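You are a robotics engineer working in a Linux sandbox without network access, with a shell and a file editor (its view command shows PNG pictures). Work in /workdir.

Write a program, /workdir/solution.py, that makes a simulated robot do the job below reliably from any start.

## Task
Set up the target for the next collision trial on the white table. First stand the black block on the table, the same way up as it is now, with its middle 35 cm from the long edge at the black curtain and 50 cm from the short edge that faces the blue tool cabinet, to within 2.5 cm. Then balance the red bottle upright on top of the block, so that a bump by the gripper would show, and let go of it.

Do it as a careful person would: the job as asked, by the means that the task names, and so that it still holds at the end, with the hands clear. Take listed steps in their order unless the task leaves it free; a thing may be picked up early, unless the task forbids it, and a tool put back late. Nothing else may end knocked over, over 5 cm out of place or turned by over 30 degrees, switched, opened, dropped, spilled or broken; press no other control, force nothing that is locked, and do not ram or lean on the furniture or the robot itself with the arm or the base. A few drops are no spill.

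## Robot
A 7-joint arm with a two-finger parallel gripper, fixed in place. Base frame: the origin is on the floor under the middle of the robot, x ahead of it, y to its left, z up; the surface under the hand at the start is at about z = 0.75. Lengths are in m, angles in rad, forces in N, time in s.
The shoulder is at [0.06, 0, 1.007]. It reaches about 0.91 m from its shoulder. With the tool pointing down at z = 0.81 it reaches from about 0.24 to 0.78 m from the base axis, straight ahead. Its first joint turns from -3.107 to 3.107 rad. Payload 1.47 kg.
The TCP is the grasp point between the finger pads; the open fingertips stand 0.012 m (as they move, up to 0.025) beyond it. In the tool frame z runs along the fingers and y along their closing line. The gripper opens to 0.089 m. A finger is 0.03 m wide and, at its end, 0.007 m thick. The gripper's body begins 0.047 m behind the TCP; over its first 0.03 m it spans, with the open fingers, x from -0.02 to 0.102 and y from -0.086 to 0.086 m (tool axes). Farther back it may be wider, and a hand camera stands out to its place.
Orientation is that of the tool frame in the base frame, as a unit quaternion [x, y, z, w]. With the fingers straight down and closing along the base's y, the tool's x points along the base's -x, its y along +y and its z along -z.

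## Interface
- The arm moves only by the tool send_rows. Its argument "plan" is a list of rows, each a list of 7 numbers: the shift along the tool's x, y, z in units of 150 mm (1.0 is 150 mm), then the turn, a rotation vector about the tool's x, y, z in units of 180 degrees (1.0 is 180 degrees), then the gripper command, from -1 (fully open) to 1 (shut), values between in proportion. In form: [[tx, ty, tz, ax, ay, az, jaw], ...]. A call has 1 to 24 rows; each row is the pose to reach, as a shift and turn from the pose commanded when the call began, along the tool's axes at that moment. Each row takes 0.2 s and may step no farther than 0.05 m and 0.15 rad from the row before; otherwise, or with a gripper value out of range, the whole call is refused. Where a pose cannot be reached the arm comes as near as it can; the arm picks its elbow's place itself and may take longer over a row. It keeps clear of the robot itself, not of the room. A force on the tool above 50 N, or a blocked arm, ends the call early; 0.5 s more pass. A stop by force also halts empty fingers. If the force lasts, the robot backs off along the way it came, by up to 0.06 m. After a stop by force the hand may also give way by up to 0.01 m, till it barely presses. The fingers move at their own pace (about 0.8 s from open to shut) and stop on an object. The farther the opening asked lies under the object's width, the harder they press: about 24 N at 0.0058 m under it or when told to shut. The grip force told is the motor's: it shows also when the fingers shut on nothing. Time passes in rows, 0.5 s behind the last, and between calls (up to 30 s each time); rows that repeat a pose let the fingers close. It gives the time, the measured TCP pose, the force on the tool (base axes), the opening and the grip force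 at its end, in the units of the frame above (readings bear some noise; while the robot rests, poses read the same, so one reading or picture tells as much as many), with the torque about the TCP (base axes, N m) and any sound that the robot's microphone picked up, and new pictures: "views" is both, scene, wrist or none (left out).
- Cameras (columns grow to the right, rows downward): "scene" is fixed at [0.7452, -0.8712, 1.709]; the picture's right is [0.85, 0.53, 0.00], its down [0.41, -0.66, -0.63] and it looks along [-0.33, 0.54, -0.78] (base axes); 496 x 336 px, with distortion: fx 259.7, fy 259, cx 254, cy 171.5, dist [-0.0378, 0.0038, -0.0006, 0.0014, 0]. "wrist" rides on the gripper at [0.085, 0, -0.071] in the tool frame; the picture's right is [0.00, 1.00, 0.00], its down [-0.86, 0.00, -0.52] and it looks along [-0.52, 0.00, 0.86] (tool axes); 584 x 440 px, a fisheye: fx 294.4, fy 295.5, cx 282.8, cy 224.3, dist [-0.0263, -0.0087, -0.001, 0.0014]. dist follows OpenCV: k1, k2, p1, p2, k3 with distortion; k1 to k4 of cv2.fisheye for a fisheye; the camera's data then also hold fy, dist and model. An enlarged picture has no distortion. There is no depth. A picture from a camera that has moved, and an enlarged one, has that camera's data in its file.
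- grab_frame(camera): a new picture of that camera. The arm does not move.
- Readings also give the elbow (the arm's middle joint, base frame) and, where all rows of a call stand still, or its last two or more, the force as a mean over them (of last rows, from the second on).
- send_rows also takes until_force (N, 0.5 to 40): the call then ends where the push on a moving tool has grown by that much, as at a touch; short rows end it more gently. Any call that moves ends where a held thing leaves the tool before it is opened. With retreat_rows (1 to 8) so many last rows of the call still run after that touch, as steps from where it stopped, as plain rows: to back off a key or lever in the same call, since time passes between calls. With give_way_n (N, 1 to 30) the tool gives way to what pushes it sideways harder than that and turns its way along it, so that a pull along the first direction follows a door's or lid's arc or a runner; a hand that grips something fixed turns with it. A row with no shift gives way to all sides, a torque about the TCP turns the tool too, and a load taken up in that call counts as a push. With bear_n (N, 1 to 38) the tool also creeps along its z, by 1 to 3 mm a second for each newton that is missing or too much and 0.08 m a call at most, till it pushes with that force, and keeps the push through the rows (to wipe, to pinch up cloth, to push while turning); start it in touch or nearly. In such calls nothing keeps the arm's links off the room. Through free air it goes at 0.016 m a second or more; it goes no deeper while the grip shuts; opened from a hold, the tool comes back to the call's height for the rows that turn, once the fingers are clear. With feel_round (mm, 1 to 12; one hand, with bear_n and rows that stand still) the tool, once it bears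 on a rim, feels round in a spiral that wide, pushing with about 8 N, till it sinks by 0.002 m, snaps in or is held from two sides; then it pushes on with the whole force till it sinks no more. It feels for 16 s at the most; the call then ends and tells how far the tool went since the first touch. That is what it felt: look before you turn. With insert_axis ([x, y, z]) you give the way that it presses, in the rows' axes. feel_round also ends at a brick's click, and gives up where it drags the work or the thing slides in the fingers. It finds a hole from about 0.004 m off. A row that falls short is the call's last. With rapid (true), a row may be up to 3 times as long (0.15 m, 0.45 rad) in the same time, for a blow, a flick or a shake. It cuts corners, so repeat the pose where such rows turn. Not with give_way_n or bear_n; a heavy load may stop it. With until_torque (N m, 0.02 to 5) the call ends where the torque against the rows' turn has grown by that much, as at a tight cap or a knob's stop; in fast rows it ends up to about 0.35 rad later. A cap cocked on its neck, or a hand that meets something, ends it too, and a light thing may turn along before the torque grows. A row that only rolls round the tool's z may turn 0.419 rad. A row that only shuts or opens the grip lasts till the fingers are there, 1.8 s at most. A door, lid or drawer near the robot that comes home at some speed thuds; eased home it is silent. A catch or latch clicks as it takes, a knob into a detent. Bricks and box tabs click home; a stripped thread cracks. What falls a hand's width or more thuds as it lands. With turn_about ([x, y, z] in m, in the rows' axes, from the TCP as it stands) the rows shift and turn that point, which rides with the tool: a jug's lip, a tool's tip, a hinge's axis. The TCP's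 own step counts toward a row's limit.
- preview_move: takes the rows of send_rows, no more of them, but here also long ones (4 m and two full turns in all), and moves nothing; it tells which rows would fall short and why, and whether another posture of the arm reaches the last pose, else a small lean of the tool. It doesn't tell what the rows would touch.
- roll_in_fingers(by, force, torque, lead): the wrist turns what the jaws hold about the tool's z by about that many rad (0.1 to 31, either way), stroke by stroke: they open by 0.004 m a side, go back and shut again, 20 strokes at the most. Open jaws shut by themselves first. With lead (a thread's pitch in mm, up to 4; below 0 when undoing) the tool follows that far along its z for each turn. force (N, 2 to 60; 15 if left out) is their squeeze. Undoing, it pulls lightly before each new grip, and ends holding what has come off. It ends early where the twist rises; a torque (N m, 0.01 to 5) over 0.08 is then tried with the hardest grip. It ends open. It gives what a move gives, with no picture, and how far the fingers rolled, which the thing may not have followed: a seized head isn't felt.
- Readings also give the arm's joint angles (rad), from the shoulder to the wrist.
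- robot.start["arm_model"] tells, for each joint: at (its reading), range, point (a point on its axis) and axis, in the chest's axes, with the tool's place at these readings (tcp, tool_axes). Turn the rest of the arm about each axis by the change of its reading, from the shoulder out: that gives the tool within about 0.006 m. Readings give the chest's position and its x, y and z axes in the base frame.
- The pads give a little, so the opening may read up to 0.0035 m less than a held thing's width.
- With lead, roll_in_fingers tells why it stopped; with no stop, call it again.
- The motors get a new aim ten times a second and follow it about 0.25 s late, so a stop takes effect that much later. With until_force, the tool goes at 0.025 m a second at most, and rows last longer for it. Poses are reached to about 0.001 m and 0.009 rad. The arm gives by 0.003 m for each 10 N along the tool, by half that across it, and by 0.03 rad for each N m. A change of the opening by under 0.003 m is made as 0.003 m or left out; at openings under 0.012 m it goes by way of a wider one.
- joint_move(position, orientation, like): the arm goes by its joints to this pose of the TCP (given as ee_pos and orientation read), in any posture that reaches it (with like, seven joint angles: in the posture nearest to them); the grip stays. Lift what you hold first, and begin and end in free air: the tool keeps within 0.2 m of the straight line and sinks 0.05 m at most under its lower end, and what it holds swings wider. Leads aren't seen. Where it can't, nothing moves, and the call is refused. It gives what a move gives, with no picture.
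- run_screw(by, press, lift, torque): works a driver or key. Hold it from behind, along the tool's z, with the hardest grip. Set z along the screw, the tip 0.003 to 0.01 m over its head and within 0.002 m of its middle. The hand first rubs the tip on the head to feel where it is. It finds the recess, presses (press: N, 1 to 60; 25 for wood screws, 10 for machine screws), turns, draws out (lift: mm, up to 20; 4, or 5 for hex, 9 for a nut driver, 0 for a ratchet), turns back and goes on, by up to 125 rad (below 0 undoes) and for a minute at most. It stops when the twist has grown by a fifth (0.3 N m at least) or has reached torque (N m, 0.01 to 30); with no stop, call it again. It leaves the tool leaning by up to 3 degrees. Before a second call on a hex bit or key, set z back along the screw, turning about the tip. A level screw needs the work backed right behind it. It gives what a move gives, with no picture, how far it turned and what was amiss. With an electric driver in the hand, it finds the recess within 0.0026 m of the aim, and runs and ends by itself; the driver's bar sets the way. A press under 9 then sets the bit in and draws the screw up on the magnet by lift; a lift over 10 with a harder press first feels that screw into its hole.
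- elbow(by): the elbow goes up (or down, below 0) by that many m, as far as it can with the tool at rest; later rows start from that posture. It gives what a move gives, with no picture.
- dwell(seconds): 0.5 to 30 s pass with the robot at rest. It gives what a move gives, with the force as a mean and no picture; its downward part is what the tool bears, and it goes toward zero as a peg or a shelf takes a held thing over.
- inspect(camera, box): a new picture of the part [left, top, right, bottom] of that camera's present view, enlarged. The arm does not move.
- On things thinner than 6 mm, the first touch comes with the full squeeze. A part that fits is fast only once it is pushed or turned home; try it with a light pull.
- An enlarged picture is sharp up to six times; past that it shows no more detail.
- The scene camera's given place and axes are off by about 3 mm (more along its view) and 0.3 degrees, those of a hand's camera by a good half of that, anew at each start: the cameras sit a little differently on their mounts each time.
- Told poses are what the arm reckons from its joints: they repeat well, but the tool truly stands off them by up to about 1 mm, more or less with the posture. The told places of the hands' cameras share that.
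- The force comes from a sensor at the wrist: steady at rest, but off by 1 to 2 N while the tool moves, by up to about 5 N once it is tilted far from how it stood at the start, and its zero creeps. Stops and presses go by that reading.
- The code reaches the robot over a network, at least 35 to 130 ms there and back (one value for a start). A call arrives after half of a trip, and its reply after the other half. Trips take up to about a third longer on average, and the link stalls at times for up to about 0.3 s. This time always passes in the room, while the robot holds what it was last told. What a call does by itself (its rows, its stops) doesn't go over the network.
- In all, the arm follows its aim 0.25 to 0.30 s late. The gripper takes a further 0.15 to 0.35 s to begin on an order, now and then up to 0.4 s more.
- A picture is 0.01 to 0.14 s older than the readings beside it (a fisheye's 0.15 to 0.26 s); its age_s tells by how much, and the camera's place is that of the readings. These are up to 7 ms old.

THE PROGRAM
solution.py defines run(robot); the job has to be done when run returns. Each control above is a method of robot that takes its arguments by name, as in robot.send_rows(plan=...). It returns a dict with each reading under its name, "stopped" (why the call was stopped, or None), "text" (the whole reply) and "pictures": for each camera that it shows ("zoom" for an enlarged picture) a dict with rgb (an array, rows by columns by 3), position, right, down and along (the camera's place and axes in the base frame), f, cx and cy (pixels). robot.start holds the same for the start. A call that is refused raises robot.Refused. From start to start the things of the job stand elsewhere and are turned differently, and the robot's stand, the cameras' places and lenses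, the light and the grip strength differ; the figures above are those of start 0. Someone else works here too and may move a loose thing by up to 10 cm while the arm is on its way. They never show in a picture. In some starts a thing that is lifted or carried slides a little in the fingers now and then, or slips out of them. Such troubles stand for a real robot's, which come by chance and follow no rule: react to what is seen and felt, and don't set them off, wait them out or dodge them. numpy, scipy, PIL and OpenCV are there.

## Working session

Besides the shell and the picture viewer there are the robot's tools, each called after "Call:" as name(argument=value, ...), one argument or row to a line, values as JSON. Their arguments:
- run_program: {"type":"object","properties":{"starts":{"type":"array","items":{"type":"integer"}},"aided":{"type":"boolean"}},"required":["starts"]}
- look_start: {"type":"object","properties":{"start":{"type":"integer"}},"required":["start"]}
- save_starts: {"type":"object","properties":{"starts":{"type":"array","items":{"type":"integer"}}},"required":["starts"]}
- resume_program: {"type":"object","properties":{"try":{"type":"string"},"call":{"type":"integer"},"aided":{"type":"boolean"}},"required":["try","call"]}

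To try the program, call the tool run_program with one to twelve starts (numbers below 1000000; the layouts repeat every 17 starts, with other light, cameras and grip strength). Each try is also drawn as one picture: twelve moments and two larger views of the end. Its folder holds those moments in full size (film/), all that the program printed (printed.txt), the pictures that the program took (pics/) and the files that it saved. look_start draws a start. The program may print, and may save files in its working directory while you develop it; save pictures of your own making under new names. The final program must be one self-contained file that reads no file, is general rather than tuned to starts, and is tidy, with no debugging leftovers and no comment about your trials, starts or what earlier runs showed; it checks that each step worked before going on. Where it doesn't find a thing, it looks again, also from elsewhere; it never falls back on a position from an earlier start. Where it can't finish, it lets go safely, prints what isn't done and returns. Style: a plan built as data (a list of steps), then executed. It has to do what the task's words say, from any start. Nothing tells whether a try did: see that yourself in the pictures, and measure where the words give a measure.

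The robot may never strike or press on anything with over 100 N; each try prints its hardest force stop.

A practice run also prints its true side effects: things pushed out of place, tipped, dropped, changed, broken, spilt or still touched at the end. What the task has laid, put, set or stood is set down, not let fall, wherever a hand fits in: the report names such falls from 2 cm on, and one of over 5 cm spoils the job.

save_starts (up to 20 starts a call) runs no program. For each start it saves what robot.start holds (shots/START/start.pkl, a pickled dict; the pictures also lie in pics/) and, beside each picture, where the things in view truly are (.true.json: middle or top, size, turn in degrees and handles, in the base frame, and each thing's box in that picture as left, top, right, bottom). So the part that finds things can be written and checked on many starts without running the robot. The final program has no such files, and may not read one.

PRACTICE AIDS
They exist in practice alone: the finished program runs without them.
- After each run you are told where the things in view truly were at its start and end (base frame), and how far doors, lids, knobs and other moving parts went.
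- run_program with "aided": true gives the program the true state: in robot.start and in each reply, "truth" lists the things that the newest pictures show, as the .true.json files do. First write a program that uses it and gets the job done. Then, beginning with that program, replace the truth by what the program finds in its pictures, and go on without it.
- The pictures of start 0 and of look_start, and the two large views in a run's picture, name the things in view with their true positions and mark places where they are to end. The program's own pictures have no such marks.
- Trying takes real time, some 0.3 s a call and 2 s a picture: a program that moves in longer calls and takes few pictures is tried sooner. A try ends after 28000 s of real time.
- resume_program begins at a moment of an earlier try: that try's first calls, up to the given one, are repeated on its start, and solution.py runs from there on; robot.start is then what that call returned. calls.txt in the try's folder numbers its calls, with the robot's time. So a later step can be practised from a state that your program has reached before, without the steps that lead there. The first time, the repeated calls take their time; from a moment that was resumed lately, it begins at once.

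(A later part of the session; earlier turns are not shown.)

View /workdir/runs/002_start8/pics/000_scene.png

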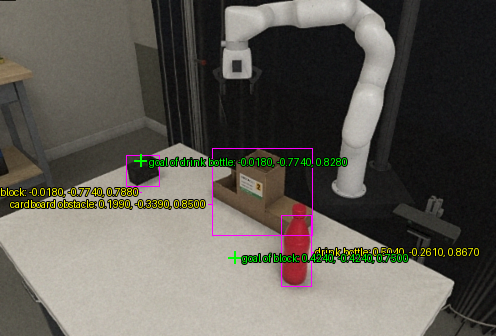

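```bash
cd /workdir; cat > lay.py <<'E'
import pickle,glob,numpy as np,json
ids=sorted(int(p.split('/')[1]) for p in glob.glob('shots/*'))
for i in ids:
    d=pickle.load(open(f'shots/{i}/start.pkl','rb'))
    T={}
    for c in ['scene','wrist']:
        for t in json.load(open(f'shots/{i}/pics/000_{c}.true.json'))['things']: T[t['name']]=t
    tb=T['white table']; a=np.radians(tb['yaw']-90); R=np.array([[np.cos(a),-np.sin(a)],[np.sin(a),np.cos(a)]])
    top=np.array(tb['top'][:2]); corner=top+R@[-0.285,0.6]
    goal=corner+R@[0.35,-0.5]
    loc=lambda n:np.round(R.T@(np.array(T[n]['centre'][:2])-corner),3) if n in T else None
    sh=np.array([0.06,0])
    print(i,i%17,tb['yaw'],'shoulder',np.round(R.T@(sh-corner),3),'goal',goal.round(3),'r %.3f'%np.linalg.norm(goal-sh),'blk',loc('block'),'r %.3f'%np.linalg.norm(T['block']['centre'][:2]-sh),'bot',loc('drink bottle'),'r %.3f'%np.linalg.norm(T['drink bottle']['centre'][:2]-sh),'obs',loc('cardboard obstacle'), d['chest position'],d['arm_model']['point'][0])
E
python3 lay.py
```

```text
0 0 90.0 shoulder [-0.14 -0.55] goal [0.55 0.05] r 0.493 blk [ 0.162 -0.933] r 0.488 bot [ 0.147 -0.209] r 0.446 obs [ 0.131 -0.562] [0.0001, 0.0, 1.0072] [0.06, 0.0, 0.0]
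1 1 90.0 shoulder [-0.19 -0.6 ] goal [0.6 0.1] r 0.549 blk [ 0.08  -1.082] r 0.552 bot [ 0.063 -0.266] r 0.419 obs [ 0.131 -0.56 ] [0.0001, -0.0001, 1.007] [0.06, 0.0, 0.0]
2 2 45.0 shoulder [-0.258 -0.558] goal [ 0.531 -0.389] r 0.611 blk [ 0.047 -0.832] r 0.411 bot [ 0.058 -0.226] r 0.458 obs [ 0.061 -0.53 ] [0.0, 0.0001, 1.0069] [0.06, 0.0, 0.0]
3 3 90.0 shoulder [-0.14 -0.55] goal [0.55 0.05] r 0.493 blk [ 0.219 -0.969] r 0.552 bot [ 0.223 -0.104] r 0.575 obs [ 0.131 -0.709] [-0.0002, -0.0, 1.007] [0.06, 0.0, 0.0]
4 4 45.0 shoulder [-0.208 -0.507] goal [ 0.46  -0.389] r 0.558 blk [ 0.149 -0.927] r 0.551 bot [ 0.234 -0.177] r 0.552 obs [ 0.131 -0.652] [-0.0, -0.0, 1.007] [0.06, 0.0, 0.0]
5 5 45.0 shoulder [-0.207 -0.457] goal [ 0.424 -0.424] r 0.559 blk [ 0.092 -0.666] r 0.365 bot [ 0.153 -0.167] r 0.463 obs [ 0.132 -0.427] [-0.0001, 0.0, 1.0071] [0.06, 0.0, 0.0]
6 6 90.0 shoulder [-0.19 -0.6 ] goal [0.6 0.1] r 0.549 blk [ 0.174 -1.066] r 0.591 bot [ 0.065 -0.044] r 0.612 obs [ 0.131 -0.495] [0.0, 0.0, 1.0069] [0.06, 0.0, 0.0]
7 7 90.0 shoulder [-0.14 -0.6 ] goal [0.55 0.1 ] r 0.500 blk [ 0.306 -0.968] r 0.578 bot [ 0.336 -0.218] r 0.610 obs [ 0.164 -0.526] [0.0001, -0.0001, 1.007] [0.06, 0.0, 0.0]
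8 8 45.0 shoulder [-0.208 -0.458] goal [ 0.425 -0.424] r 0.559 blk [ 0.284 -1.06 ] r 0.778 bot [ 0.291 -0.328] r 0.515 obs [ 0.13  -0.599] [0.0, -0.0, 1.0071] [0.06, 0.0, 0.0]
9 9 45.0 shoulder [-0.207 -0.558] goal [ 0.495 -0.353] r 0.560 blk [ 0.064 -0.824] r 0.380 bot [ 0.247 -0.164] r 0.601 obs [ 0.132 -0.43 ] [0.0001, -0.0001, 1.007] [0.06, 0.0, 0.0]
11 11 90.0 shoulder [-0.19 -0.6 ] goal [0.6 0.1] r 0.549 blk [ 0.161 -1.079] r 0.594 bot [ 0.145 -0.359] r 0.413 obs [ 0.131 -0.702] [-0.0, 0.0, 1.007] [0.06, 0.0, 0.0]
12 12 90.0 shoulder [-0.14 -0.55] goal [0.55 0.05] r 0.493 blk [ 0.051 -0.999] r 0.488 bot [ 0.117 -0.273] r 0.378 obs [ 0.131 -0.72 ] [-0.0002, 0.0002, 1.0068] [0.06, 0.0, 0.0]
13 13 90.0 shoulder [-0.24 -0.6 ] goal [0.65 0.1 ] r 0.598 blk [ 0.169 -1.104] r 0.649 bot [ 0.146 -0.112] r 0.622 obs [ 0.131 -0.687] [-0.0002, 0.0001, 1.0069] [0.06, 0.0, 0.0]
14 14 45.0 shoulder [-0.208 -0.507] goal [ 0.46  -0.389] r 0.558 blk [ 0.146 -0.95 ] r 0.567 bot [ 0.057 -0.376] r 0.295 obs [ 0.13 -0.69] [-0.0002, 0.0001, 1.007] [0.06, 0.0, 0.0]
15 15 45.0 shoulder [-0.257 -0.507] goal [ 0.495 -0.424] r 0.607 blk [ 0.133 -0.734] r 0.451 bot [ 0.247 -0.241] r 0.570 obs [ 0.132 -0.438] [0.0, -0.0, 1.007] [0.06, 0.0, 0.0]
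16 16 90.0 shoulder [-0.14 -0.5 ] goal [0.55 0.  ] r 0.490 blk [ 0.143 -1.04 ] r 0.610 bot [ 0.332 -0.215] r 0.551 obs None [-0.0001, -0.0, 1.007] [0.06, 0.0, 0.0]
17 0 90.0 shoulder [-0.14 -0.55] goal [0.55 0.05] r 0.493 blk [ 0.162 -0.933] r 0.488 bot [ 0.147 -0.209] r 0.446 obs [ 0.131 -0.562] [0.0002, -0.0002, 1.007] [0.06, 0.0, 0.0]
18 1 90.0 shoulder [-0.19 -0.6 ] goal [0.6 0.1] r 0.549 blk [ 0.08  -1.082] r 0.552 bot [ 0.063 -0.266] r 0.419 obs None [0.0002, -0.0001, 1.007] [0.06, 0.0, 0.0]
25 8 45.0 shoulder [-0.208 -0.458] goal [ 0.425 -0.424] r 0.559 blk [ 0.284 -1.06 ] r 0.778 bot [ 0.291 -0.328] r 0.515 obs [ 0.13  -0.599] [0.0001, 0.0001, 1.0072] [0.06, 0.0, 0.0]
27 10 90.0 shoulder [-0.14 -0.55] goal [0.55 0.05] r 0.493 blk [ 0.3  -1.06] r 0.674 bot [ 0.048 -0.196] r 0.401 obs [ 0.131 -0.622] [0.0001, 0.0, 1.007] [0.06, 0.0, 0.0]
44 10 90.0 shoulder [-0.14 -0.55] goal [0.55 0.05] r 0.493 blk [ 0.3  -1.06] r 0.674 bot [ 0.048 -0.196] r 0.401 obs [ 0.131 -0.622] [-0.0002, 0.0001, 1.0071] [0.06, 0.0, 0.0]
61 10 90.0 shoulder [-0.14 -0.55] goal [0.55 0.05] r 0.493 blk [ 0.3  -1.06] r 0.674 bot [ 0.048 -0.196] r 0.401 obs [ 0.131 -0.622] [-0.0001, -0.0, 1.0069] [0.06, 0.0, 0.0]
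```

```bash
cd /workdir; cat > solution.py <<'E'
import numpy as np, pickle
from scipy.spatial.transform import Rotation as Rot
def down(yaw): return Rot.from_euler('z',yaw)*Rot.from_quat([0,1,0,0])
class A:
    def __init__(s,robot): s.r=robot; s.s=robot.start; s.jaw=-1; s.truth={}; s.up(robot.start); s.n=0
    def up(s,o):
        s.s=o
        for t in (o.get('truth') or []): s.truth[t['name']]=t
    def move(s,p,R=None,step=0.04,**k):
        p0=np.array(s.s['ee_pos']); R0=Rot.from_quat(s.s['orientation']); R=R if R is not None else R0
        d=R0.inv().apply(np.array(p)-p0); rv=(R0.inv()*R).as_rotvec()
        n=int(max(1,np.ceil(np.linalg.norm(d)/step),np.ceil(np.linalg.norm(rv)/0.13)))
        n=min(n,24)
        rows=[[*(d*i/n/0.15),*(rv*i/n/np.pi),s.jaw] for i in range(1,n+1)]
        s.up(s.r.send_rows(plan=rows,**k)); print('MOVE',np.round(p,4),s.s['text'],'\n'); return s.s
    def grip(s,j):
        s.jaw=j; s.up(s.r.send_rows(plan=[[0,0,0,0,0,0,j]])); print('GRIP',s.s['text'],'\n')
    def pic(s,name,cam='wrist',box=None):
        o=s.r.grab_frame(camera=cam) if box is None else s.r.inspect(camera=cam,box=box)
        print('PIC',o['text'],list(o.keys()), {c:{k:(v if k!='rgb' else v.shape) for k,v in p.items()} for c,p in o['pictures'].items()},'\n')
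        for t in (o.get('truth') or []): s.truth[t['name']]=t
        pickle.dump(o,open(name+'.pkl','wb')); return o
def run(robot):
    a=A(robot); print(robot.start['truth'])
    tb=a.truth['white table']; yaw=np.radians(tb['yaw']-90); Rz=Rot.from_euler('z',yaw)
    goal=np.array(tb['top'])+Rz.apply([0.065,0.1,0])
    b=np.array(a.truth['block']['centre']); by=np.radians(a.truth['block']['yaw']-90)
    o=robot.preview_move(plan=[[-4,0,0,0,0,0,-1]]); print(o)
    o=robot.preview_move(plan=[[-.4,0,0,0,0,0,-1]]); print(o)
    a.move([b[0],b[1],0.98],down(by)); a.pic('blk'); a.pic('blkz',box=[190,60,390,260])
    b=np.array(a.truth['block']['centre'])
    a.move([b[0],b[1],0.86],down(by)); a.pic('blk2')
    a.move([b[0],b[1],0.795],down(by),until_force=8); a.grip(1); a.pic('blk3')
    a.move([b[0],b[1],0.83]); print(robot.dwell(seconds=1)['text']); a.pic('blk4')
    w=goal+Rz.apply([0,np.dot(b-goal,Rz.apply([0,1,0])),0])
    a.move([w[0],w[1],0.83],down(yaw)); a.move([goal[0],goal[1],0.83]); a.pic('blk5')
    a.move([goal[0],goal[1],0.785],until_force=4); a.grip(-1)
    a.move([goal[0],goal[1],1.08]); a.pic('blk6')
    c=np.array(a.truth['drink bottle']['centre'])
    a.move([c[0],c[1],1.08]); a.pic('bot'); 
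    a.move([c[0]+0.15,c[1],1.08]); a.pic('bot1');a.pic('bot1s','scene')
    a.move([c[0]-0.10,c[1],1.08]); a.pic('bot2'); a.pic('bot2z',box=[190,100,390,350])
    c=np.array(a.truth['drink bottle']['centre'])
    a.move([c[0],c[1],1.03]); a.pic('bot3')
    a.move([c[0],c[1],0.965],until_force=8); a.grip(1); a.pic('bot4')
    a.move([c[0],c[1],1.0]); print(robot.dwell(seconds=1)['text']); a.pic('bot5')
    w=goal+Rz.apply([0,np.dot(c-goal,Rz.apply([0,1,0])),0])
    a.move([w[0],w[1],1.065]);a.move([goal[0],goal[1],1.065]); a.pic('bot6'); a.pic('bot6s','scene')
    a.move([goal[0],goal[1],1.03],until_force=3); a.pic('bot7'); a.grip(-1)
    a.move([goal[0],goal[1],1.13]); a.pic('end'); a.pic('ends','scene')
E
```

```text
(no output)
```

Call:
run_program(
  starts=[0],
  aided=true,
)

```text
start 0: the program ran to its end; ended at 48 s after 46 calls; force stops 0; side effects: none; picture: runs/004_start0/film.png
truly, at the start (base frame, m): block middle [0.362, -0.383, 0.788], turned 92.0 degrees; white table top [0.485, -0.05, 0.75], turned 90.0 degrees; drink bottle middle [0.347, 0.341, 0.867], turned -174.0 degrees; cardboard obstacle middle [0.331, -0.012, 0.85], turned 92.0 degrees
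truly, at the end (base frame, m): block middle [0.551, 0.05, 0.788], turned 90.0 degrees; white table top [0.485, -0.05, 0.75], turned 90.0 degrees; drink bottle middle [0.55, 0.05, 0.943], turned -179.0 degrees; drink bottle cap middle [0.55, 0.05, 1.053], turned -179.0 degrees; cardboard flap middle [0.329, 0.111, 0.814], turned to -0.0 degrees (shut 0.0, open 150.0); cardboard obstacle middle [0.331, -0.012, 0.85], turned 92.0 degrees
truly, parts that move: cardboard flap turns from 0 (shut) to 150 (open) degrees: -0 at the start, -0 to -0 on the way, -0 at the end; depth camera turns from 5 (shut) to -20 (open) degrees: 5 at the start, 5 to 5 on the way, 5 at the end
, 0.2249, 1.077]
joints allow a turn about the tool's z of: [0.524, -6.109]
chest position: [0.0001, 0.0, 1.0072]
chest axes: [[1.0, 0.0, 0.0], [0.0, 1.0, 0.0], [0.0, 0.0, 1.0]]
stopped in row 1: the force on the tool changed by as much as was asked; the commanded pose now lies on the row's line, as far along as the tool got 

PIC taken ['stopped', 'text', 'taken', 'truth', 'pictures'] {'wrist': {'position': array([0.4644, 0.0488, 1.1133]), 'right': array([-0.0059,  1.    , -0.0011]), 'down': array([0.8522, 0.0056, 0.5231]), 'along': array([ 0.5231,  0.0022, -0.8522]), 'f': 294.4, 'cx': 282.8, 'cy': 224.3, 'fy': 295.5, 'dist': array([-0.0263, -0.0087, -0.001 ,  0.0014]), 'model': 'fisheye', 'age_s': 0.216, 'rgb': (440, 584, 3)}} 

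GRIP time: 46.9
ee_pos: [0.55, 0.0498, 1.0442]
orientation: [-0.003, 1.0, -0.001, 0.004]
force: [0.1, -0.1, -0.2]
mean force: [0.04, -0.09, 0.05]
wrist_torque: [0.01, 0.0, 0.01]
width: 0.0885
finger_force: 0.0
joint angles: [1.037, 1.438, -2.215, 1.653, 1.349, 2.185, 2.403]
elbow: [0.2419, 0.2249, 1.077]
joints allow a turn about the tool's z of: [0.524, -6.109]
chest position: [0.0001, 0.0, 1.0072]
chest axes: [[1.0, 0.0, 0.0], [0.0, 1.0, 0.0], [0.0, 0.0, 1.0]] 

MOVE [0.55 0.05 1.13] time: 48.1
ee_pos: [0.5503, 0.0502, 1.1294]
orientation: [-0.003, 1.0, -0.001, 0.003]
force: [0.0, -0.1, -0.2]
wrist_torque: [0.0, -0.02, 0.01]
width: 0.0885
finger_force: 0.0
joint angles: [0.934, 1.236, -2.264, 1.372, 1.299, 2.281, 2.473]
elbow: [0.2499, 0.19, 1.135]
joints allow a turn about the tool's z of: [0.524, -6.109]
chest position: [0.0001, 0.0, 1.0072]
chest axes: [[1.0, 0.0, 0.0], [0.0, 1.0, 0.0], [0.0, 0.0, 1.0]] 

PIC taken ['stopped', 'text', 'taken', 'truth', 'pictures'] {'wrist': {'position': array([0.4648, 0.0492, 1.1993]), 'right': array([-0.0052,  1.    , -0.0018]), 'down': array([0.8522, 0.0053, 0.5232]), 'along': array([ 0.5232,  0.0012, -0.8522]), 'f': 294.4, 'cx': 282.8, 'cy': 224.3, 'fy': 295.5, 'dist': array([-0.0263, -0.0087, -0.001 ,  0.0014]), 'model': 'fisheye', 'age_s': 0.215, 'rgb': (440, 584, 3)}} 

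PIC taken ['stopped', 'text', 'taken', 'truth', 'pictures'] {'scene': {'position': array([ 0.7452, -0.8712,  1.709 ]), 'right': array([0.851 , 0.5252, 0.    ]), 'down': array([ 0.4082, -0.6615, -0.6291]), 'along': array([-0.3304,  0.5354, -0.7773]), 'f': 259.7, 'cx': 254.0, 'cy': 171.5, 'fy': 259.0, 'dist': array([-0.0378,  0.0038, -0.0006,  0.0014,  0.    ]), 'model': 'radial', 'age_s': 0.105, 'rgb': (336, 496, 3)}}
```

```bash
cd /workdir; ls runs/004_start0 runs/004_start0/pics; cat runs/004_start0/calls.txt | cut -c1-150 | head -60; grep -v -E "^(chest|PIC|joints allow|elbow|$)" runs/004_start0/printed.txt | cut -c1-600 | head -150
```

```text
runs/004_start0:
blk.pkl
blk2.pkl
blk3.pkl
blk4.pkl
blk5.pkl
blk6.pkl
blkz.pkl
bot.pkl
bot1.pkl
bot1s.pkl
bot2.pkl
bot2z.pkl
bot3.pkl
bot4.pkl
bot5.pkl
bot6.pkl
bot6s.pkl
bot7.pkl
calls.txt
end.pkl
ends.pkl
film
film.png
pics
printed.txt
solution.py

runs/004_start0/pics:
000_scene.json
000_scene.png
000_wrist.json
000_wrist.png
004_wrist.json
004_wrist.png
005_zoom.json
005_zoom.png
007_wrist.json
007_wrist.png
011_wrist.json
011_wrist.png
014_wrist.json
014_wrist.png
018_wrist.json
018_wrist.png
023_wrist.json
023_wrist.png
026_wrist.json
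026_wrist.png
028_wrist.json
028_wrist.png
029_scene.json
029_scene.png
031_wrist.json
031_wrist.png
032_zoom.json
032_zoom.png
034_wrist.json
034_wrist.png
038_wrist.json
038_wrist.png
041_wrist.json
041_wrist.png
045_wrist.json
045_wrist.png
046_scene.json
046_scene.png
048_wrist.json
048_wrist.png
051_wrist.json
051_wrist.png
052_scene.json
052_scene.png
1 0.1 s preview_move
2 0.2 s preview_move
3 1.8 s send_rows
4 1.9 s grab_frame
5 2.0 s inspect
6 3.5 s send_rows
7 3.6 s grab_frame
8 6.9 s send_rows
9 9.1 s send_rows
10 9.2 s grab_frame
11 10.2 s send_rows
12 11.8 s dwell
13 11.9 s grab_frame
14 13.6 s send_rows
15 16.4 s send_rows
16 16.5 s grab_frame
17 18.9 s send_rows
18 20.4 s send_rows
19 22.8 s send_rows
20 22.9 s grab_frame
21 26.1 s send_rows
22 26.2 s grab_frame
23 28.3 s send_rows
24 28.4 s grab_frame
25 28.5 s grab_frame
26 30.2 s send_rows
27 30.3 s grab_frame
28 30.4 s inspect
29 31.6 s send_rows
30 31.8 s grab_frame
31 35.0 s send_rows
32 36.6 s send_rows
33 36.8 s grab_frame
34 37.6 s send_rows
35 39.2 s dwell
36 39.3 s grab_frame
37 40.8 s send_rows
38 43.0 s send_rows
39 43.1 s grab_frame
40 43.2 s grab_frame
41 45.1 s send_rows
42 45.2 s grab_frame
43 46.9 s send_rows
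44 48.1 s send_rows
45 48.2 s grab_frame
46 48.3 s grab_frame
[{'name': 'block', 'centre': [0.362, -0.383, 0.788], 'size': [0.051, 0.104, 0.076], 'yaw': 92.0, 'tilt': 0, 'foot_top_z': [0.75, 0.825]}, {'name': 'white table', 'top': [0.485, -0.05, 0.75], 'size': [1.16, 0.52], 'yaw': 90.0}, {'name': 'drink bottle', 'centre': [0.347, 0.341, 0.867], 'size': [0.069, 0.067, 0.235], 'yaw': -174.0, 'tilt': 0, 'foot_top_z': [0.75, 0.985]}, {'name': 'cardboard obstacle', 'centre': [0.331, -0.012, 0.85], 'size': [0.356, 0.1, 0.2], 'yaw': 92.0, 'tilt': 0, 'foot_top_z': [0.75, 0.95]}]
{'stopped': None, 'text': 'would fall short: row 1 (row 1: the arm is stretched; short by 0.359 m and 0.0 rad; no clear posture reaches the last pose from here)', 'would fall short': 'row 1 (row 1: the arm is stretched; short by 0.359 m and 0.0 rad; no clear posture reaches the last pose from here)', 'truth': [{'name': 'block', 'centre': [0.362, -0.383, 0.788], 'size': [0.051, 0.104, 0.076], 'yaw': 92.0, 'tilt': 0, 'foot_top_z': [0.75, 0.825]}, {'name': 'white table', 'top': [0.485, -0.05, 0.75], 'size': [1.16, 0.52], 'yaw': 90.0}, {'name': 'drink bottle', 'centre': [0.347, 0.341, 0.867], 'siz
{'stopped': None, 'text': 'every row is in reach', 'every row is in reach': '', 'truth': [{'name': 'block', 'centre': [0.362, -0.383, 0.788], 'size': [0.051, 0.104, 0.076], 'yaw': 92.0, 'tilt': 0, 'foot_top_z': [0.75, 0.825]}, {'name': 'white table', 'top': [0.485, -0.05, 0.75], 'size': [1.16, 0.52], 'yaw': 90.0}, {'name': 'drink bottle', 'centre': [0.347, 0.341, 0.867], 'size': [0.069, 0.067, 0.235], 'yaw': -174.0, 'tilt': 0, 'foot_top_z': [0.75, 0.985]}, {'name': 'cardboard obstacle', 'centre': [0.331, -0.012, 0.85], 'size': [0.356, 0.1, 0.2], 'yaw': 92.0, 'tilt': 0, 'foot_top_z': [0.75, 0.9
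MOVE [ 0.362 -0.383  0.98 ] time: 1.8
ee_pos: [0.3614, -0.3833, 0.98]
orientation: [-0.015, 1.0, 0.0, -0.003]
force: [0.4, -0.2, 0.2]
wrist_torque: [0.02, 0.05, 0.0]
width: 0.0889
finger_force: 0.0
joint angles: [-0.408, 0.061, -0.506, 1.939, 0.028, 1.152, 2.185]
MOVE [ 0.362 -0.383  0.86 ] time: 3.5
ee_pos: [0.3628, -0.3829, 0.86]
orientation: [-0.019, 1.0, -0.001, 0.004]
force: [0.2, 0.0, 0.4]
wrist_torque: [0.0, 0.03, 0.01]
width: 0.0889
finger_force: 0.2
joint angles: [-0.429, 0.22, -0.49, 2.128, 0.147, 0.82, 2.094]
MOVE [ 0.362 -0.383  0.795] time: 6.9
ee_pos: [0.3614, -0.3829, 0.7947]
orientation: [-0.019, 1.0, 0.001, -0.003]
force: [0.3, -0.4, -0.2]
wrist_torque: [0.06, 0.05, 0.02]
width: 0.0889
finger_force: 0.1
joint angles: [-0.457, 0.363, -0.452, 2.161, 0.246, 0.672, 2.026]
GRIP time: 9.1
ee_pos: [0.3623, -0.3821, 0.7942]
orientation: [-0.019, 1.0, 0.001, -0.003]
force: [0.2, -0.2, 0.2]
mean force: [-0.39, -0.26, 0.28]
wrist_torque: [-0.06, 0.07, 0.04]
width: 0.0507
finger_force: 23.7
joint angles: [-0.456, 0.363, -0.45, 2.161, 0.246, 0.67, 2.028]
MOVE [ 0.362 -0.383  0.83 ] time: 10.2
ee_pos: [0.3614, -0.3832, 0.8306]
orientation: [-0.019, 1.0, 0.001, -0.004]
force: [-0.2, 0.0, -2.9]
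wrist_torque: [0.0, -0.03, -0.01]
width: 0.0507
finger_force: 24.0
joint angles: [-0.429, 0.284, -0.487, 2.143, 0.187, 0.759, 2.066]
time: 11.8
ee_pos: [0.3615, -0.3832, 0.8305]
orientation: [-0.019, 1.0, 0.001, -0.003]
force: [0.0, -0.1, -2.7]
mean force: [0.01, -0.07, -2.79]
wrist_torque: [0.01, 0.0, 0.0]
width: 0.0507
finger_force: 23.7
joint angles: [-0.429, 0.284, -0.487, 2.143, 0.187, 0.759, 2.066]
MOVE [ 0.55  -0.383  0.83 ] time: 13.6
ee_pos: [0.5502, -0.3836, 0.8306]
orientation: [0.001, 1.0, 0.002, 0.003]
force: [-0.3, -0.1, -2.4]
wrist_torque: [-0.01, -0.03, -0.01]
width: 0.0507
finger_force: 24.2
joint angles: [-0.374, 0.691, -0.384, 1.513, 0.297, 0.993, 2.304]
MOVE [0.55 0.05 0.83] time: 16.4
ee_pos: [0.5499, 0.0493, 0.8289]
orientation: [0.002, 1.0, 0.002, 0.003]
force: [0.2, -0.1, -2.8]
wrist_torque: [0.01, 0.02, 0.01]
width: 0.0503
finger_force: 23.8
joint angles: [0.684, 0.319, -0.606, 2.133, 0.267, 0.754, 3.053]
MOVE [0.55  0.05  0.785] time: 18.9
ee_pos: [0.5502, 0.0497, 0.7946]
orientation: [0.0, 1.0, 0.002, 0.003]
force: [0.1, 0.0, -2.8]
wrist_torque: [0.0, 0.02, 0.0]
width: 0.0503
finger_force: 23.9
joint angles: [0.649, 0.396, -0.56, 2.145, 0.337, 0.677, 3.004]
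stopped in row 2: the force on the tool changed by as much as was asked; the commanded pose now lies on the row's line, as far along as the tool got 
GRIP time: 20.4
ee_pos: [0.5503, 0.0502, 0.7946]
orientation: [0.0, 1.0, 0.002, 0.003]
force: [0.1, -0.1, 0.0]
mean force: [0.17, 0.04, -0.76]
wrist_torque: [0.0, 0.01, 0.01]
width: 0.0889
finger_force: 0.1
joint angles: [0.651, 0.396, -0.56, 2.145, 0.337, 0.677, 3.004]
MOVE [0.55 0.05 1.08] time: 22.8
ee_pos: [0.5501, 0.0509, 1.0799]
orientation: [0.002, 1.0, -0.001, 0.004]
force: [-0.2, 0.3, -0.1]
wrist_torque: [-0.03, -0.04, 0.0]
width: 0.0889
finger_force: 0.0
joint angles: [1.428, 0.314, -1.534, 1.658, 0.316, 1.47, 3.011]
MOVE [0.347 0.341 1.08 ] time: 26.1
ee_pos: [0.3472, 0.3404, 1.0811]
orientation: [0.002, 1.0, -0.001, 0.003]
force: [0.1, -0.2, 0.2]
wrist_torque: [0.03, 0.01, -0.01]
width: 0.0889
finger_force: 0.0
joint angles: [1.754, 1.501, -2.407, 1.703, 1.325, 2.374, 3.06]
MOVE [0.497 0.341 1.08 ] time: 28.3
ee_pos: [0.4211, 0.3402, 1.0796]
orientation: [-0.002, 1.0, -0.002, 0.003]
force: [0.4, 0.0, 0.1]
wrist_torque: [0.0, 0.06, 0.0]
width: 0.0889
finger_force: 0.1
joint angles: [1.482, 1.52, -2.443, 1.524, 1.545, 2.436, 3.058]
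out of reach, approached as far as the arm can: row 3 (row 3: joint 7 at its end (1 is at the shoulder); short by 0.038 m and 0.0 rad)
MOVE [0.247 0.341 1.08 ] time: 30.2
ee_pos: [0.2469, 0.3415, 1.0802]
orientation: [-0.002, 1.0, -0.001, 0.005]
force: [-0.1, -0.2, -0.1]
wrist_torque: [0.02, -0.02, 0.01]
width: 0.0889
finger_force: 0.1
joint angles: [1.803, 1.7, -2.658, 1.85, 1.316, 2.635, 3.018]
MOVE [0.347 0.341 1.03 ] time: 31.6
ee_pos: [0.3473, 0.3405, 1.0294]
orientation: [-0.002, 1.0, -0.002, 0.002]
force: [0.3, 0.1, 0.0]
wrist_torque: [-0.02, 0.04, -0.01]
width: 0.0889
finger_force: 0.0
joint angles: [1.665, 1.745, -2.496, 1.836, 1.499, 2.501, 3.016]
MOVE [0.347 0.341 0.965] time: 35.0
ee_pos: [0.3468, 0.3412, 0.9652]
orientation: [-0.002, 1.0, -0.001, 0.003]
force: [0.4, 0.0, 0.0]
wrist_torque: [-0.01, 0.06, 0.0]
width: 0.0889
finger_force: 0.1
joint angles: [1.845, 1.805, -2.297, 1.993, 1.496, 2.32, 3.051]
GRIP time: 36.6
ee_pos: [0.3468, 0.3412, 0.9654]
orientation: [-0.002, 1.0, -0.001, 0.003]
force: [0.1, -0.1, 0.2]
mean force: [0.21, -0.02, 0.12]
wrist_torque: [0.01, 0.0, 0.0]
width: 0.0359
finger_force: 24.1
joint angles: [1.845, 1.805, -2.299, 1.993, 1.496, 2.32, 3.051]
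MOVE [0.347 0.341 1.   ] time: 37.6
ee_pos: [0.3469, 0.3406, 1.0]
orientation: [-0.002, 1.0, -0.002, 0.003]
force: [0.1, 0.1, -0.3]
wrist_torque: [-0.03, 0.01, 0.0]
```

View /workdir/runs/004_start0/film.png

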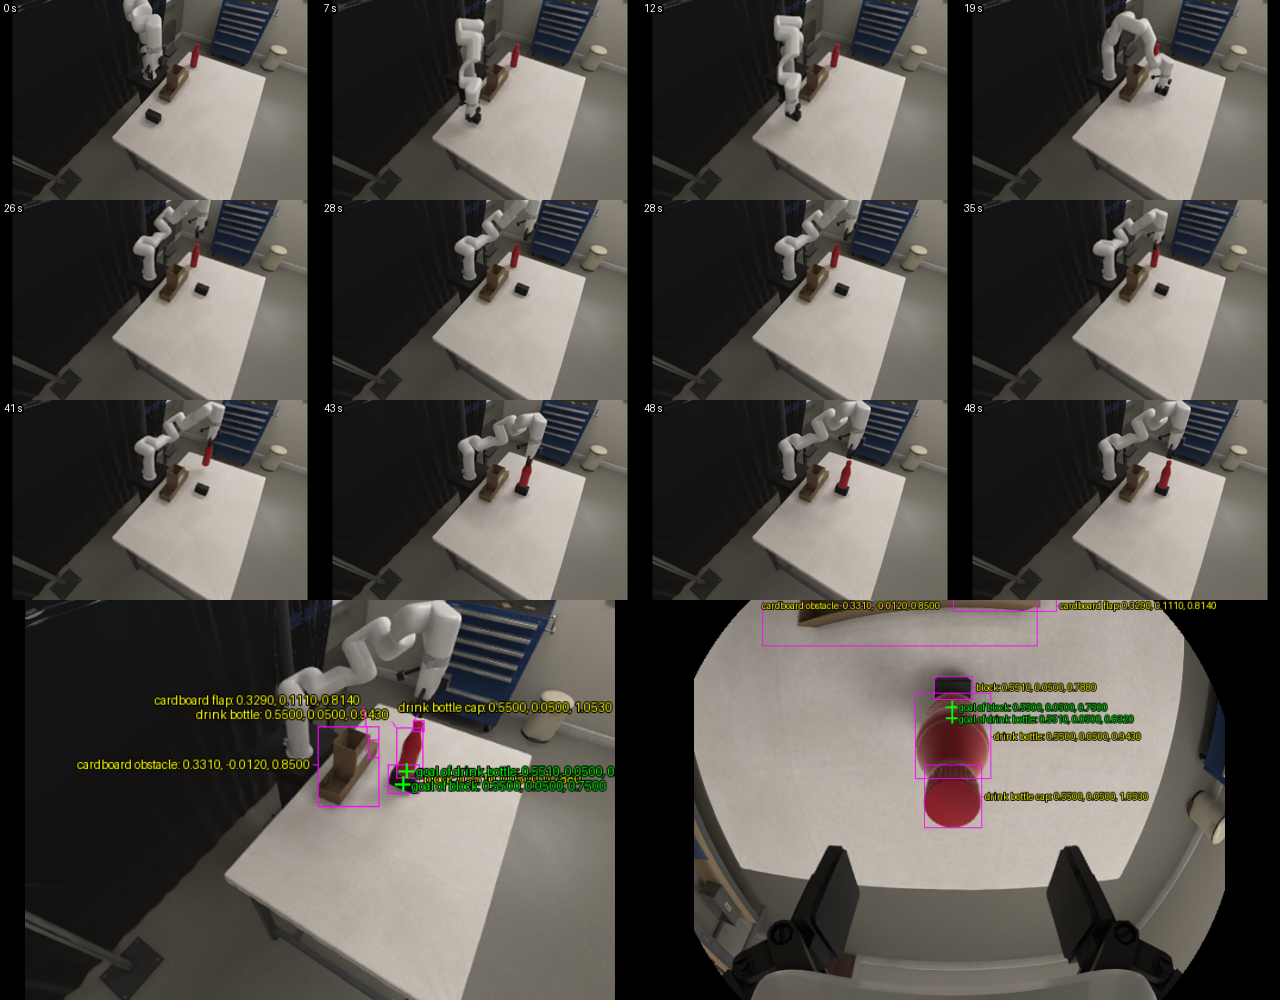

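```bash
cd /workdir; grep -v -E "^(chest|PIC|joints allow|elbow|joint angles|$)" runs/004_start0/printed.txt | cut -c1-200 | sed -n '128,175p'; python3 - <<'E'
import pickle,numpy as np,cv2
ims=[]
for n in 'blk blkz blk2 blk3 blk5 blk6 bot bot2 bot2z bot3 bot4 bot6'.split():
    o=pickle.load(open(f'runs/004_start0/{n}.pkl','rb')); p=list(o['pictures'].values())[0]
    if n.endswith('z'): print({k:(v if k!='rgb' else v.shape) for k,v in p.items()})
    im=cv2.resize(p['rgb'][:,:,::-1],(584,440)); cv2.putText(im,n,(5,25),0,0.9,(0,255,255),2); ims.append(im)
cv2.imwrite('m.png',np.vstack([np.hstack(ims[r*3:r*3+3]) for r in range(4)]))
E
```

```text
finger_force: 24.1
MOVE [0.347 0.341 1.   ] time: 37.6
ee_pos: [0.3469, 0.3406, 1.0]
orientation: [-0.002, 1.0, -0.002, 0.003]
force: [0.1, 0.1, -0.3]
wrist_torque: [-0.03, 0.01, 0.0]
width: 0.0359
finger_force: 24.2
time: 39.2
ee_pos: [0.3469, 0.3407, 0.9998]
orientation: [-0.002, 1.0, -0.001, 0.003]
force: [0.1, 0.3, -0.6]
mean force: [0.1, 0.16, -0.56]
wrist_torque: [-0.04, 0.01, 0.0]
width: 0.0359
finger_force: 23.8
MOVE [0.55  0.341 1.065] time: 40.8
ee_pos: [0.4598, 0.3396, 1.0355]
orientation: [-0.002, 1.0, -0.001, 0.003]
force: [0.3, -0.1, -0.6]
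wrist_torque: [0.0, 0.03, -0.02]
width: 0.0335
finger_force: 23.8
out of reach, approached as far as the arm can: row 4 (row 4: joint 7 at its end (1 is at the shoulder); short by 0.024 m and 0.0 rad)
MOVE [0.55  0.05  1.065] time: 43.0
ee_pos: [0.5506, 0.0509, 1.0644]
orientation: [-0.002, 1.0, -0.001, 0.003]
force: [-0.3, 0.1, -0.6]
wrist_torque: [0.0, -0.05, 0.0]
width: 0.0335
finger_force: 23.5
MOVE [0.55 0.05 1.03] time: 45.1
ee_pos: [0.5501, 0.0498, 1.0443]
orientation: [-0.003, 1.0, -0.001, 0.004]
force: [-0.1, -0.3, 0.8]
wrist_torque: [0.05, -0.07, 0.01]
width: 0.0335
finger_force: 24.5
stopped in row 1: the force on the tool changed by as much as was asked; the commanded pose now lies on the row's line, as far along as the tool got 
GRIP time: 46.9
ee_pos: [0.55, 0.0498, 1.0442]
orientation: [-0.003, 1.0, -0.001, 0.004]
force: [0.1, -0.1, -0.2]
mean force: [0.04, -0.09, 0.05]
wrist_torque: [0.01, 0.0, 0.01]
width: 0.0885
finger_force: 0.0
MOVE [0.55 0.05 1.13] time: 48.1
{'position': array([ 0.2768, -0.3861,  1.05  ]), 'right': array([-0.0307,  0.9995, -0.001 ]), 'down': array([0.8571, 0.0269, 0.5145]), 'along': array([ 0.5143,  0.0149, -0.8575]), 'f': 720.8, 'cx': 268.4, 'cy': 486.5, 'age_s': 0.204, 'rgb': (584, 584, 3)}
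{'position': array([0.1614, 0.3407, 1.1489]), 'right': array([-0.0033,  1.    , -0.0024]), 'down': array([0.8517, 0.0041, 0.524 ]), 'along': array([ 5.240e-01, -3.000e-04, -8.517e-01]), 'f': 610.1, 'cx': 273.3, 'cy': 290.0, 'age_s': 0.191, 'rgb': (584, 584, 3)}
```

View /workdir/m.png

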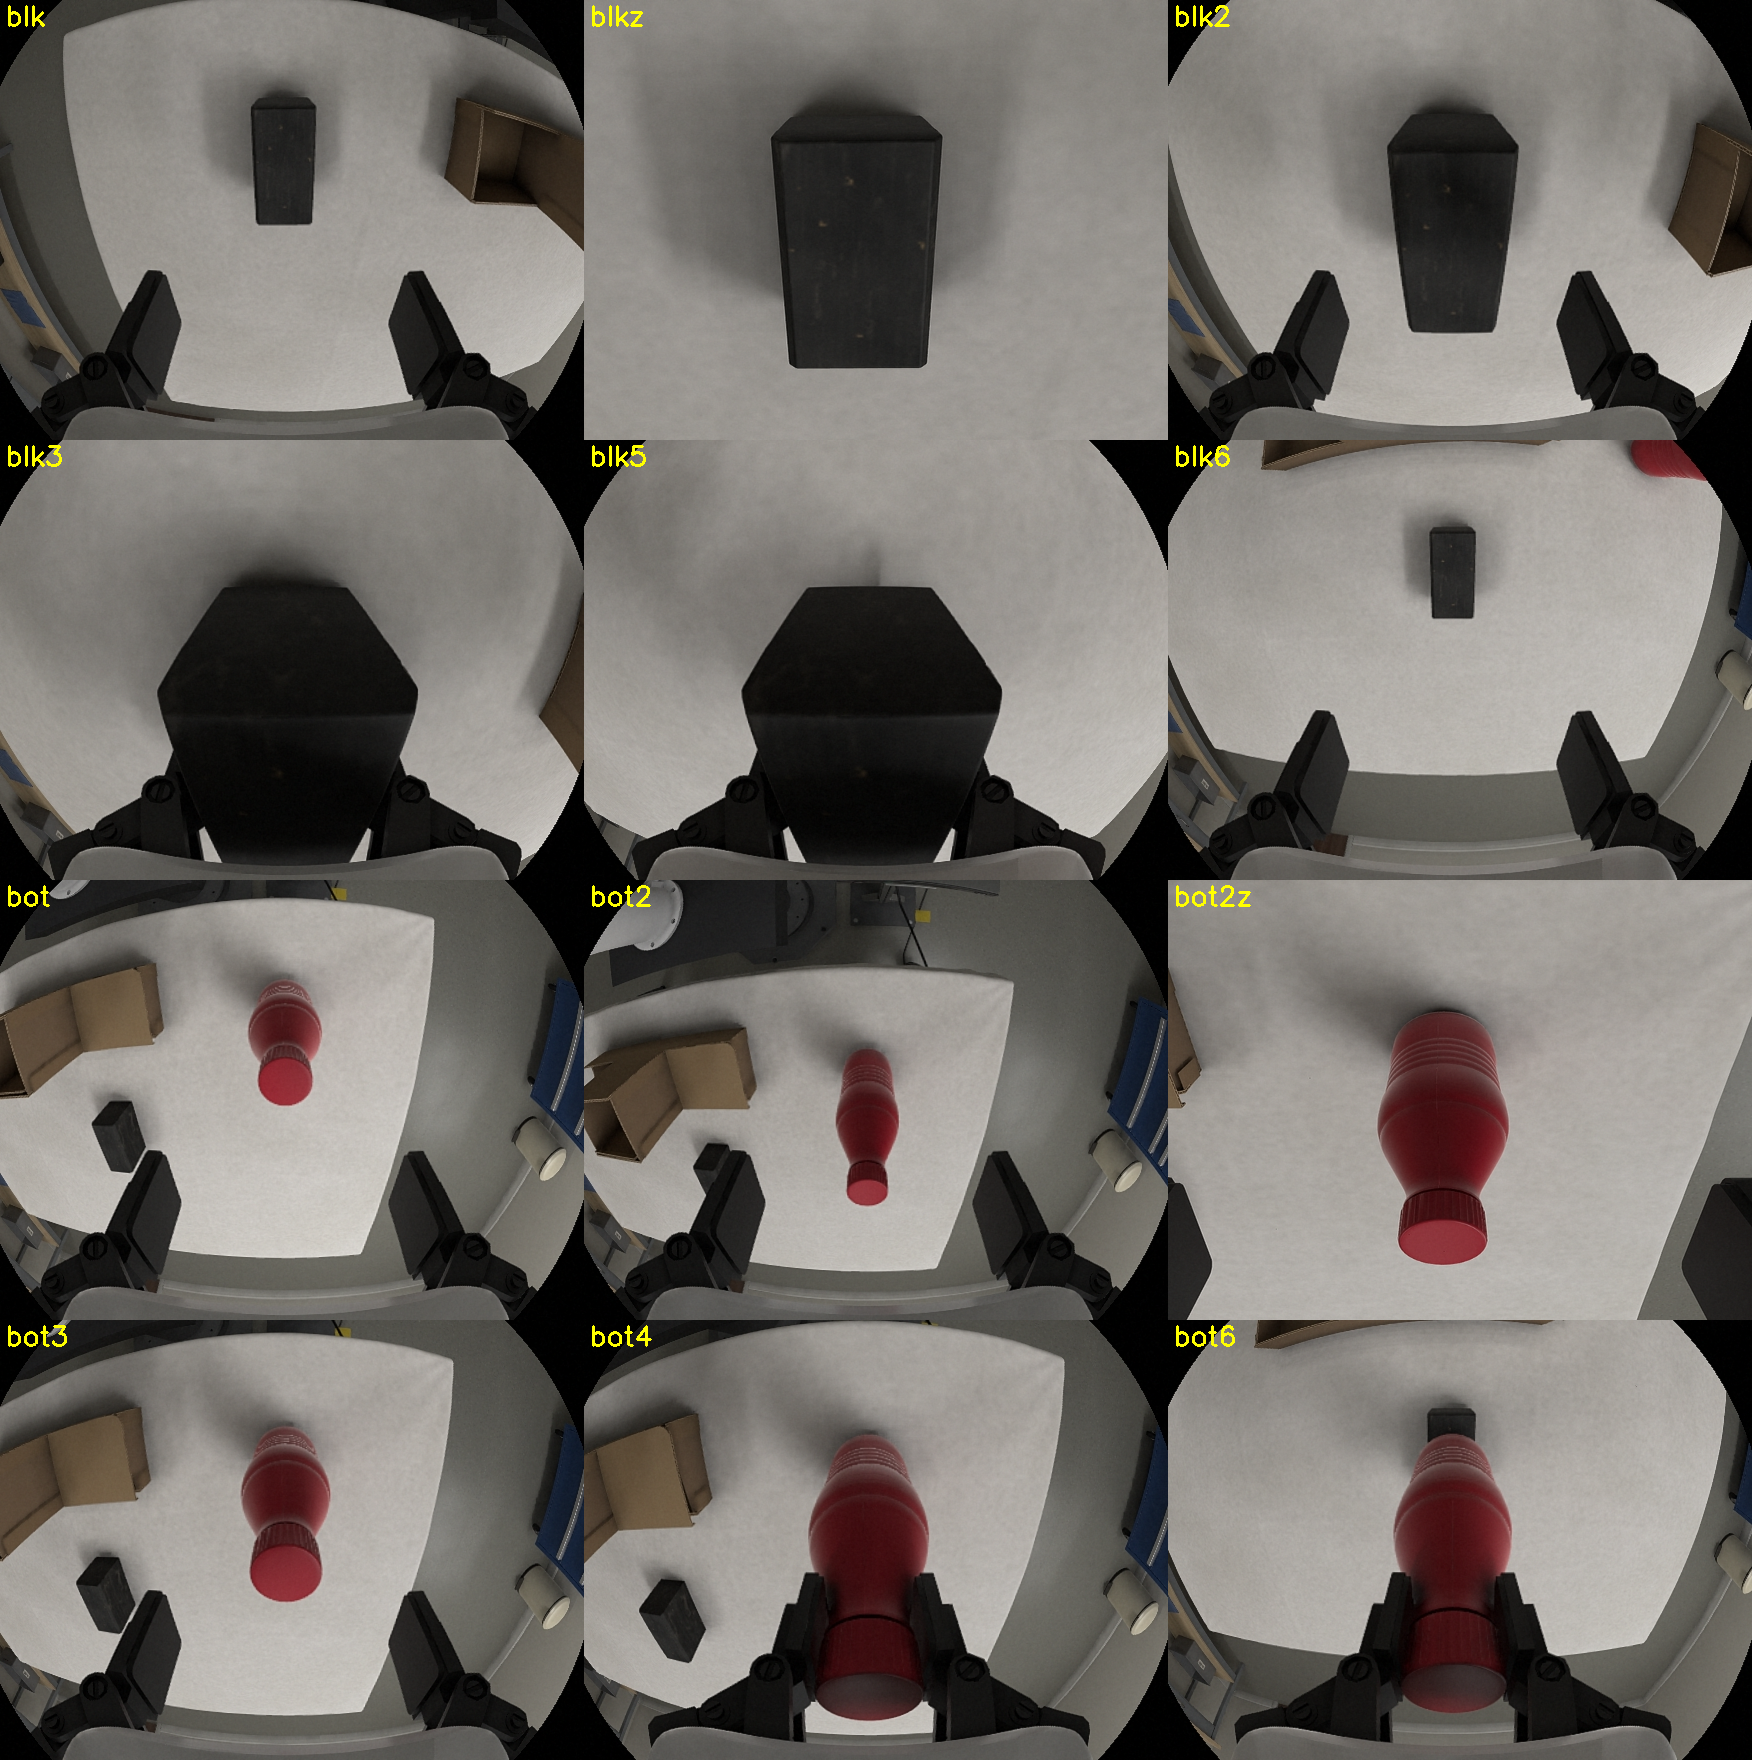

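```bash
cd /workdir; cat > solution.py <<'E'
import numpy as np, pickle
from scipy.spatial.transform import Rotation as Rot
def ori(h,p=0,r=0): return Rot.from_euler('ZXY',[h,r,-p])*Rot.from_quat([1,0,0,0])
class A:
    def __init__(s,robot):
        s.r=robot; s.jaw=-1; s.truth={}; s.up(robot.start)
        p=s.s['ee_pos']; a=np.arctan2(p[1],p[0]-0.06); h=a-s.s['joint angles'][6]
        h=np.pi*np.sign(h); s.q=np.array([*p,h,0,0])
    def up(s,o):
        s.s=o
        for t in (o.get('truth') or []): s.truth[t['name']]=t
    def move(s,*q):
        q=np.array(list(q)+[0]*(6-len(q))); d=q-s.q
        n=int(max(1,np.ceil(np.linalg.norm(d[:3])/0.04),np.ceil(np.linalg.norm(d[3:])/0.13)))
        Q=[s.q+d*i/n for i in range(1,n+1)]
        for k in range(0,n,24):
            p0=np.array(s.s['ee_pos']); R0=Rot.from_quat(s.s['orientation'])
            rows=[[*(R0.inv().apply(x[:3]-p0)/0.15),*((R0.inv()*ori(*x[3:])).as_rotvec()/np.pi),s.jaw] for x in Q[k:k+24]]
            s.up(s.r.send_rows(plan=rows))
        s.q=q
        print('MOVE',np.round(q,3),s.s['ee_pos'],s.s['joint angles'],s.s['elbow'],s.s['stopped'],s.s['text'].split('\n')[-1][:150] if 'reach' in s.s['text'] else '')
    def pic(s,name,cam='wrist',box=None):
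        o=s.r.grab_frame(camera=cam) if box is None else s.r.inspect(camera=cam,box=box)
        for t in (o.get('truth') or []): s.truth[t['name']]=t
        o['all']=dict(s.truth); o['state']={k:v for k,v in s.s.items() if k!='pictures'}
        pickle.dump(o,open(name+'.pkl','wb')); return o
def run(robot):
    a=A(robot); sc=robot.start['pictures']['scene']
    def box(c,r):
        d=np.array(c)-sc['position']; z=d@sc['along']; u=sc['cx']+sc['f']*(d@sc['right'])/z; v=sc['cy']+sc['f']*(d@sc['down'])/z; R=sc['f']*r/z
        return [int(max(0,u-R)),int(max(0,v-R)),int(min(496,u+R)),int(min(336,v+R))]
    a.pic('zbot','scene',box(a.truth['drink bottle']['centre'],0.17))
    if 'cardboard obstacle' in a.truth: a.pic('zobs','scene',box(a.truth['cardboard obstacle']['centre'],0.22))
    tb=a.truth['white table']; yaw=np.radians(tb['yaw']-90); Rz=Rot.from_euler('z',yaw)
    corner=np.array(tb['top'])+Rz.apply([-0.285,0.6,0])
    S=np.array([0.06,0])
    def pol(r,az): return S+r*np.array([np.cos(az),np.sin(az)])
    a.move(*pol(0.42,yaw),1.18,yaw); a.pic('s0')
    a.move(*pol(0.42,yaw+0.75),1.18,yaw); a.pic('s1')
    a.move(*pol(0.42,yaw+0.75),1.18,yaw-np.pi/4,0,0); a.pic('s2')
    a.move(*pol(0.42,yaw-0.75),1.18,yaw); a.pic('s3')
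    b=np.array(a.truth['block']['centre']); by=np.radians(a.truth['block']['yaw']-90)
    r=np.linalg.norm(b[:2]-S)
    if r>0.7:
        t=0.65; z=ori(by,t).apply([0,0,1]); g=np.array([b[0],b[1],0.815])
        a.move(*(g-0.2*z),by,t); a.pic('b0')
        a.move(*(g-0.1*z),by,t); a.pic('b1')
        a.move(*(g-0.0*z),by,t); a.pic('b2')
        a.move(*(g-0.2*z),by,t)
    else:
        a.move(b[0],b[1],1.0,by); a.pic('b0')
        a.move(b[0],b[1],0.88,by); a.pic('b1')
        a.move(b[0],b[1],1.0,by)
    c=np.array(a.truth['drink bottle']['centre']); g=corner+Rz.apply([0.35,-0.5,0])
    a.move(g[0],g[1],1.08,yaw); a.pic('g0')
    a.move(c[0],c[1],1.08,yaw); a.pic('c0')
    a.move(c[0],c[1],1.03,yaw); a.pic('c1')
E
```

```text
(no output)
```

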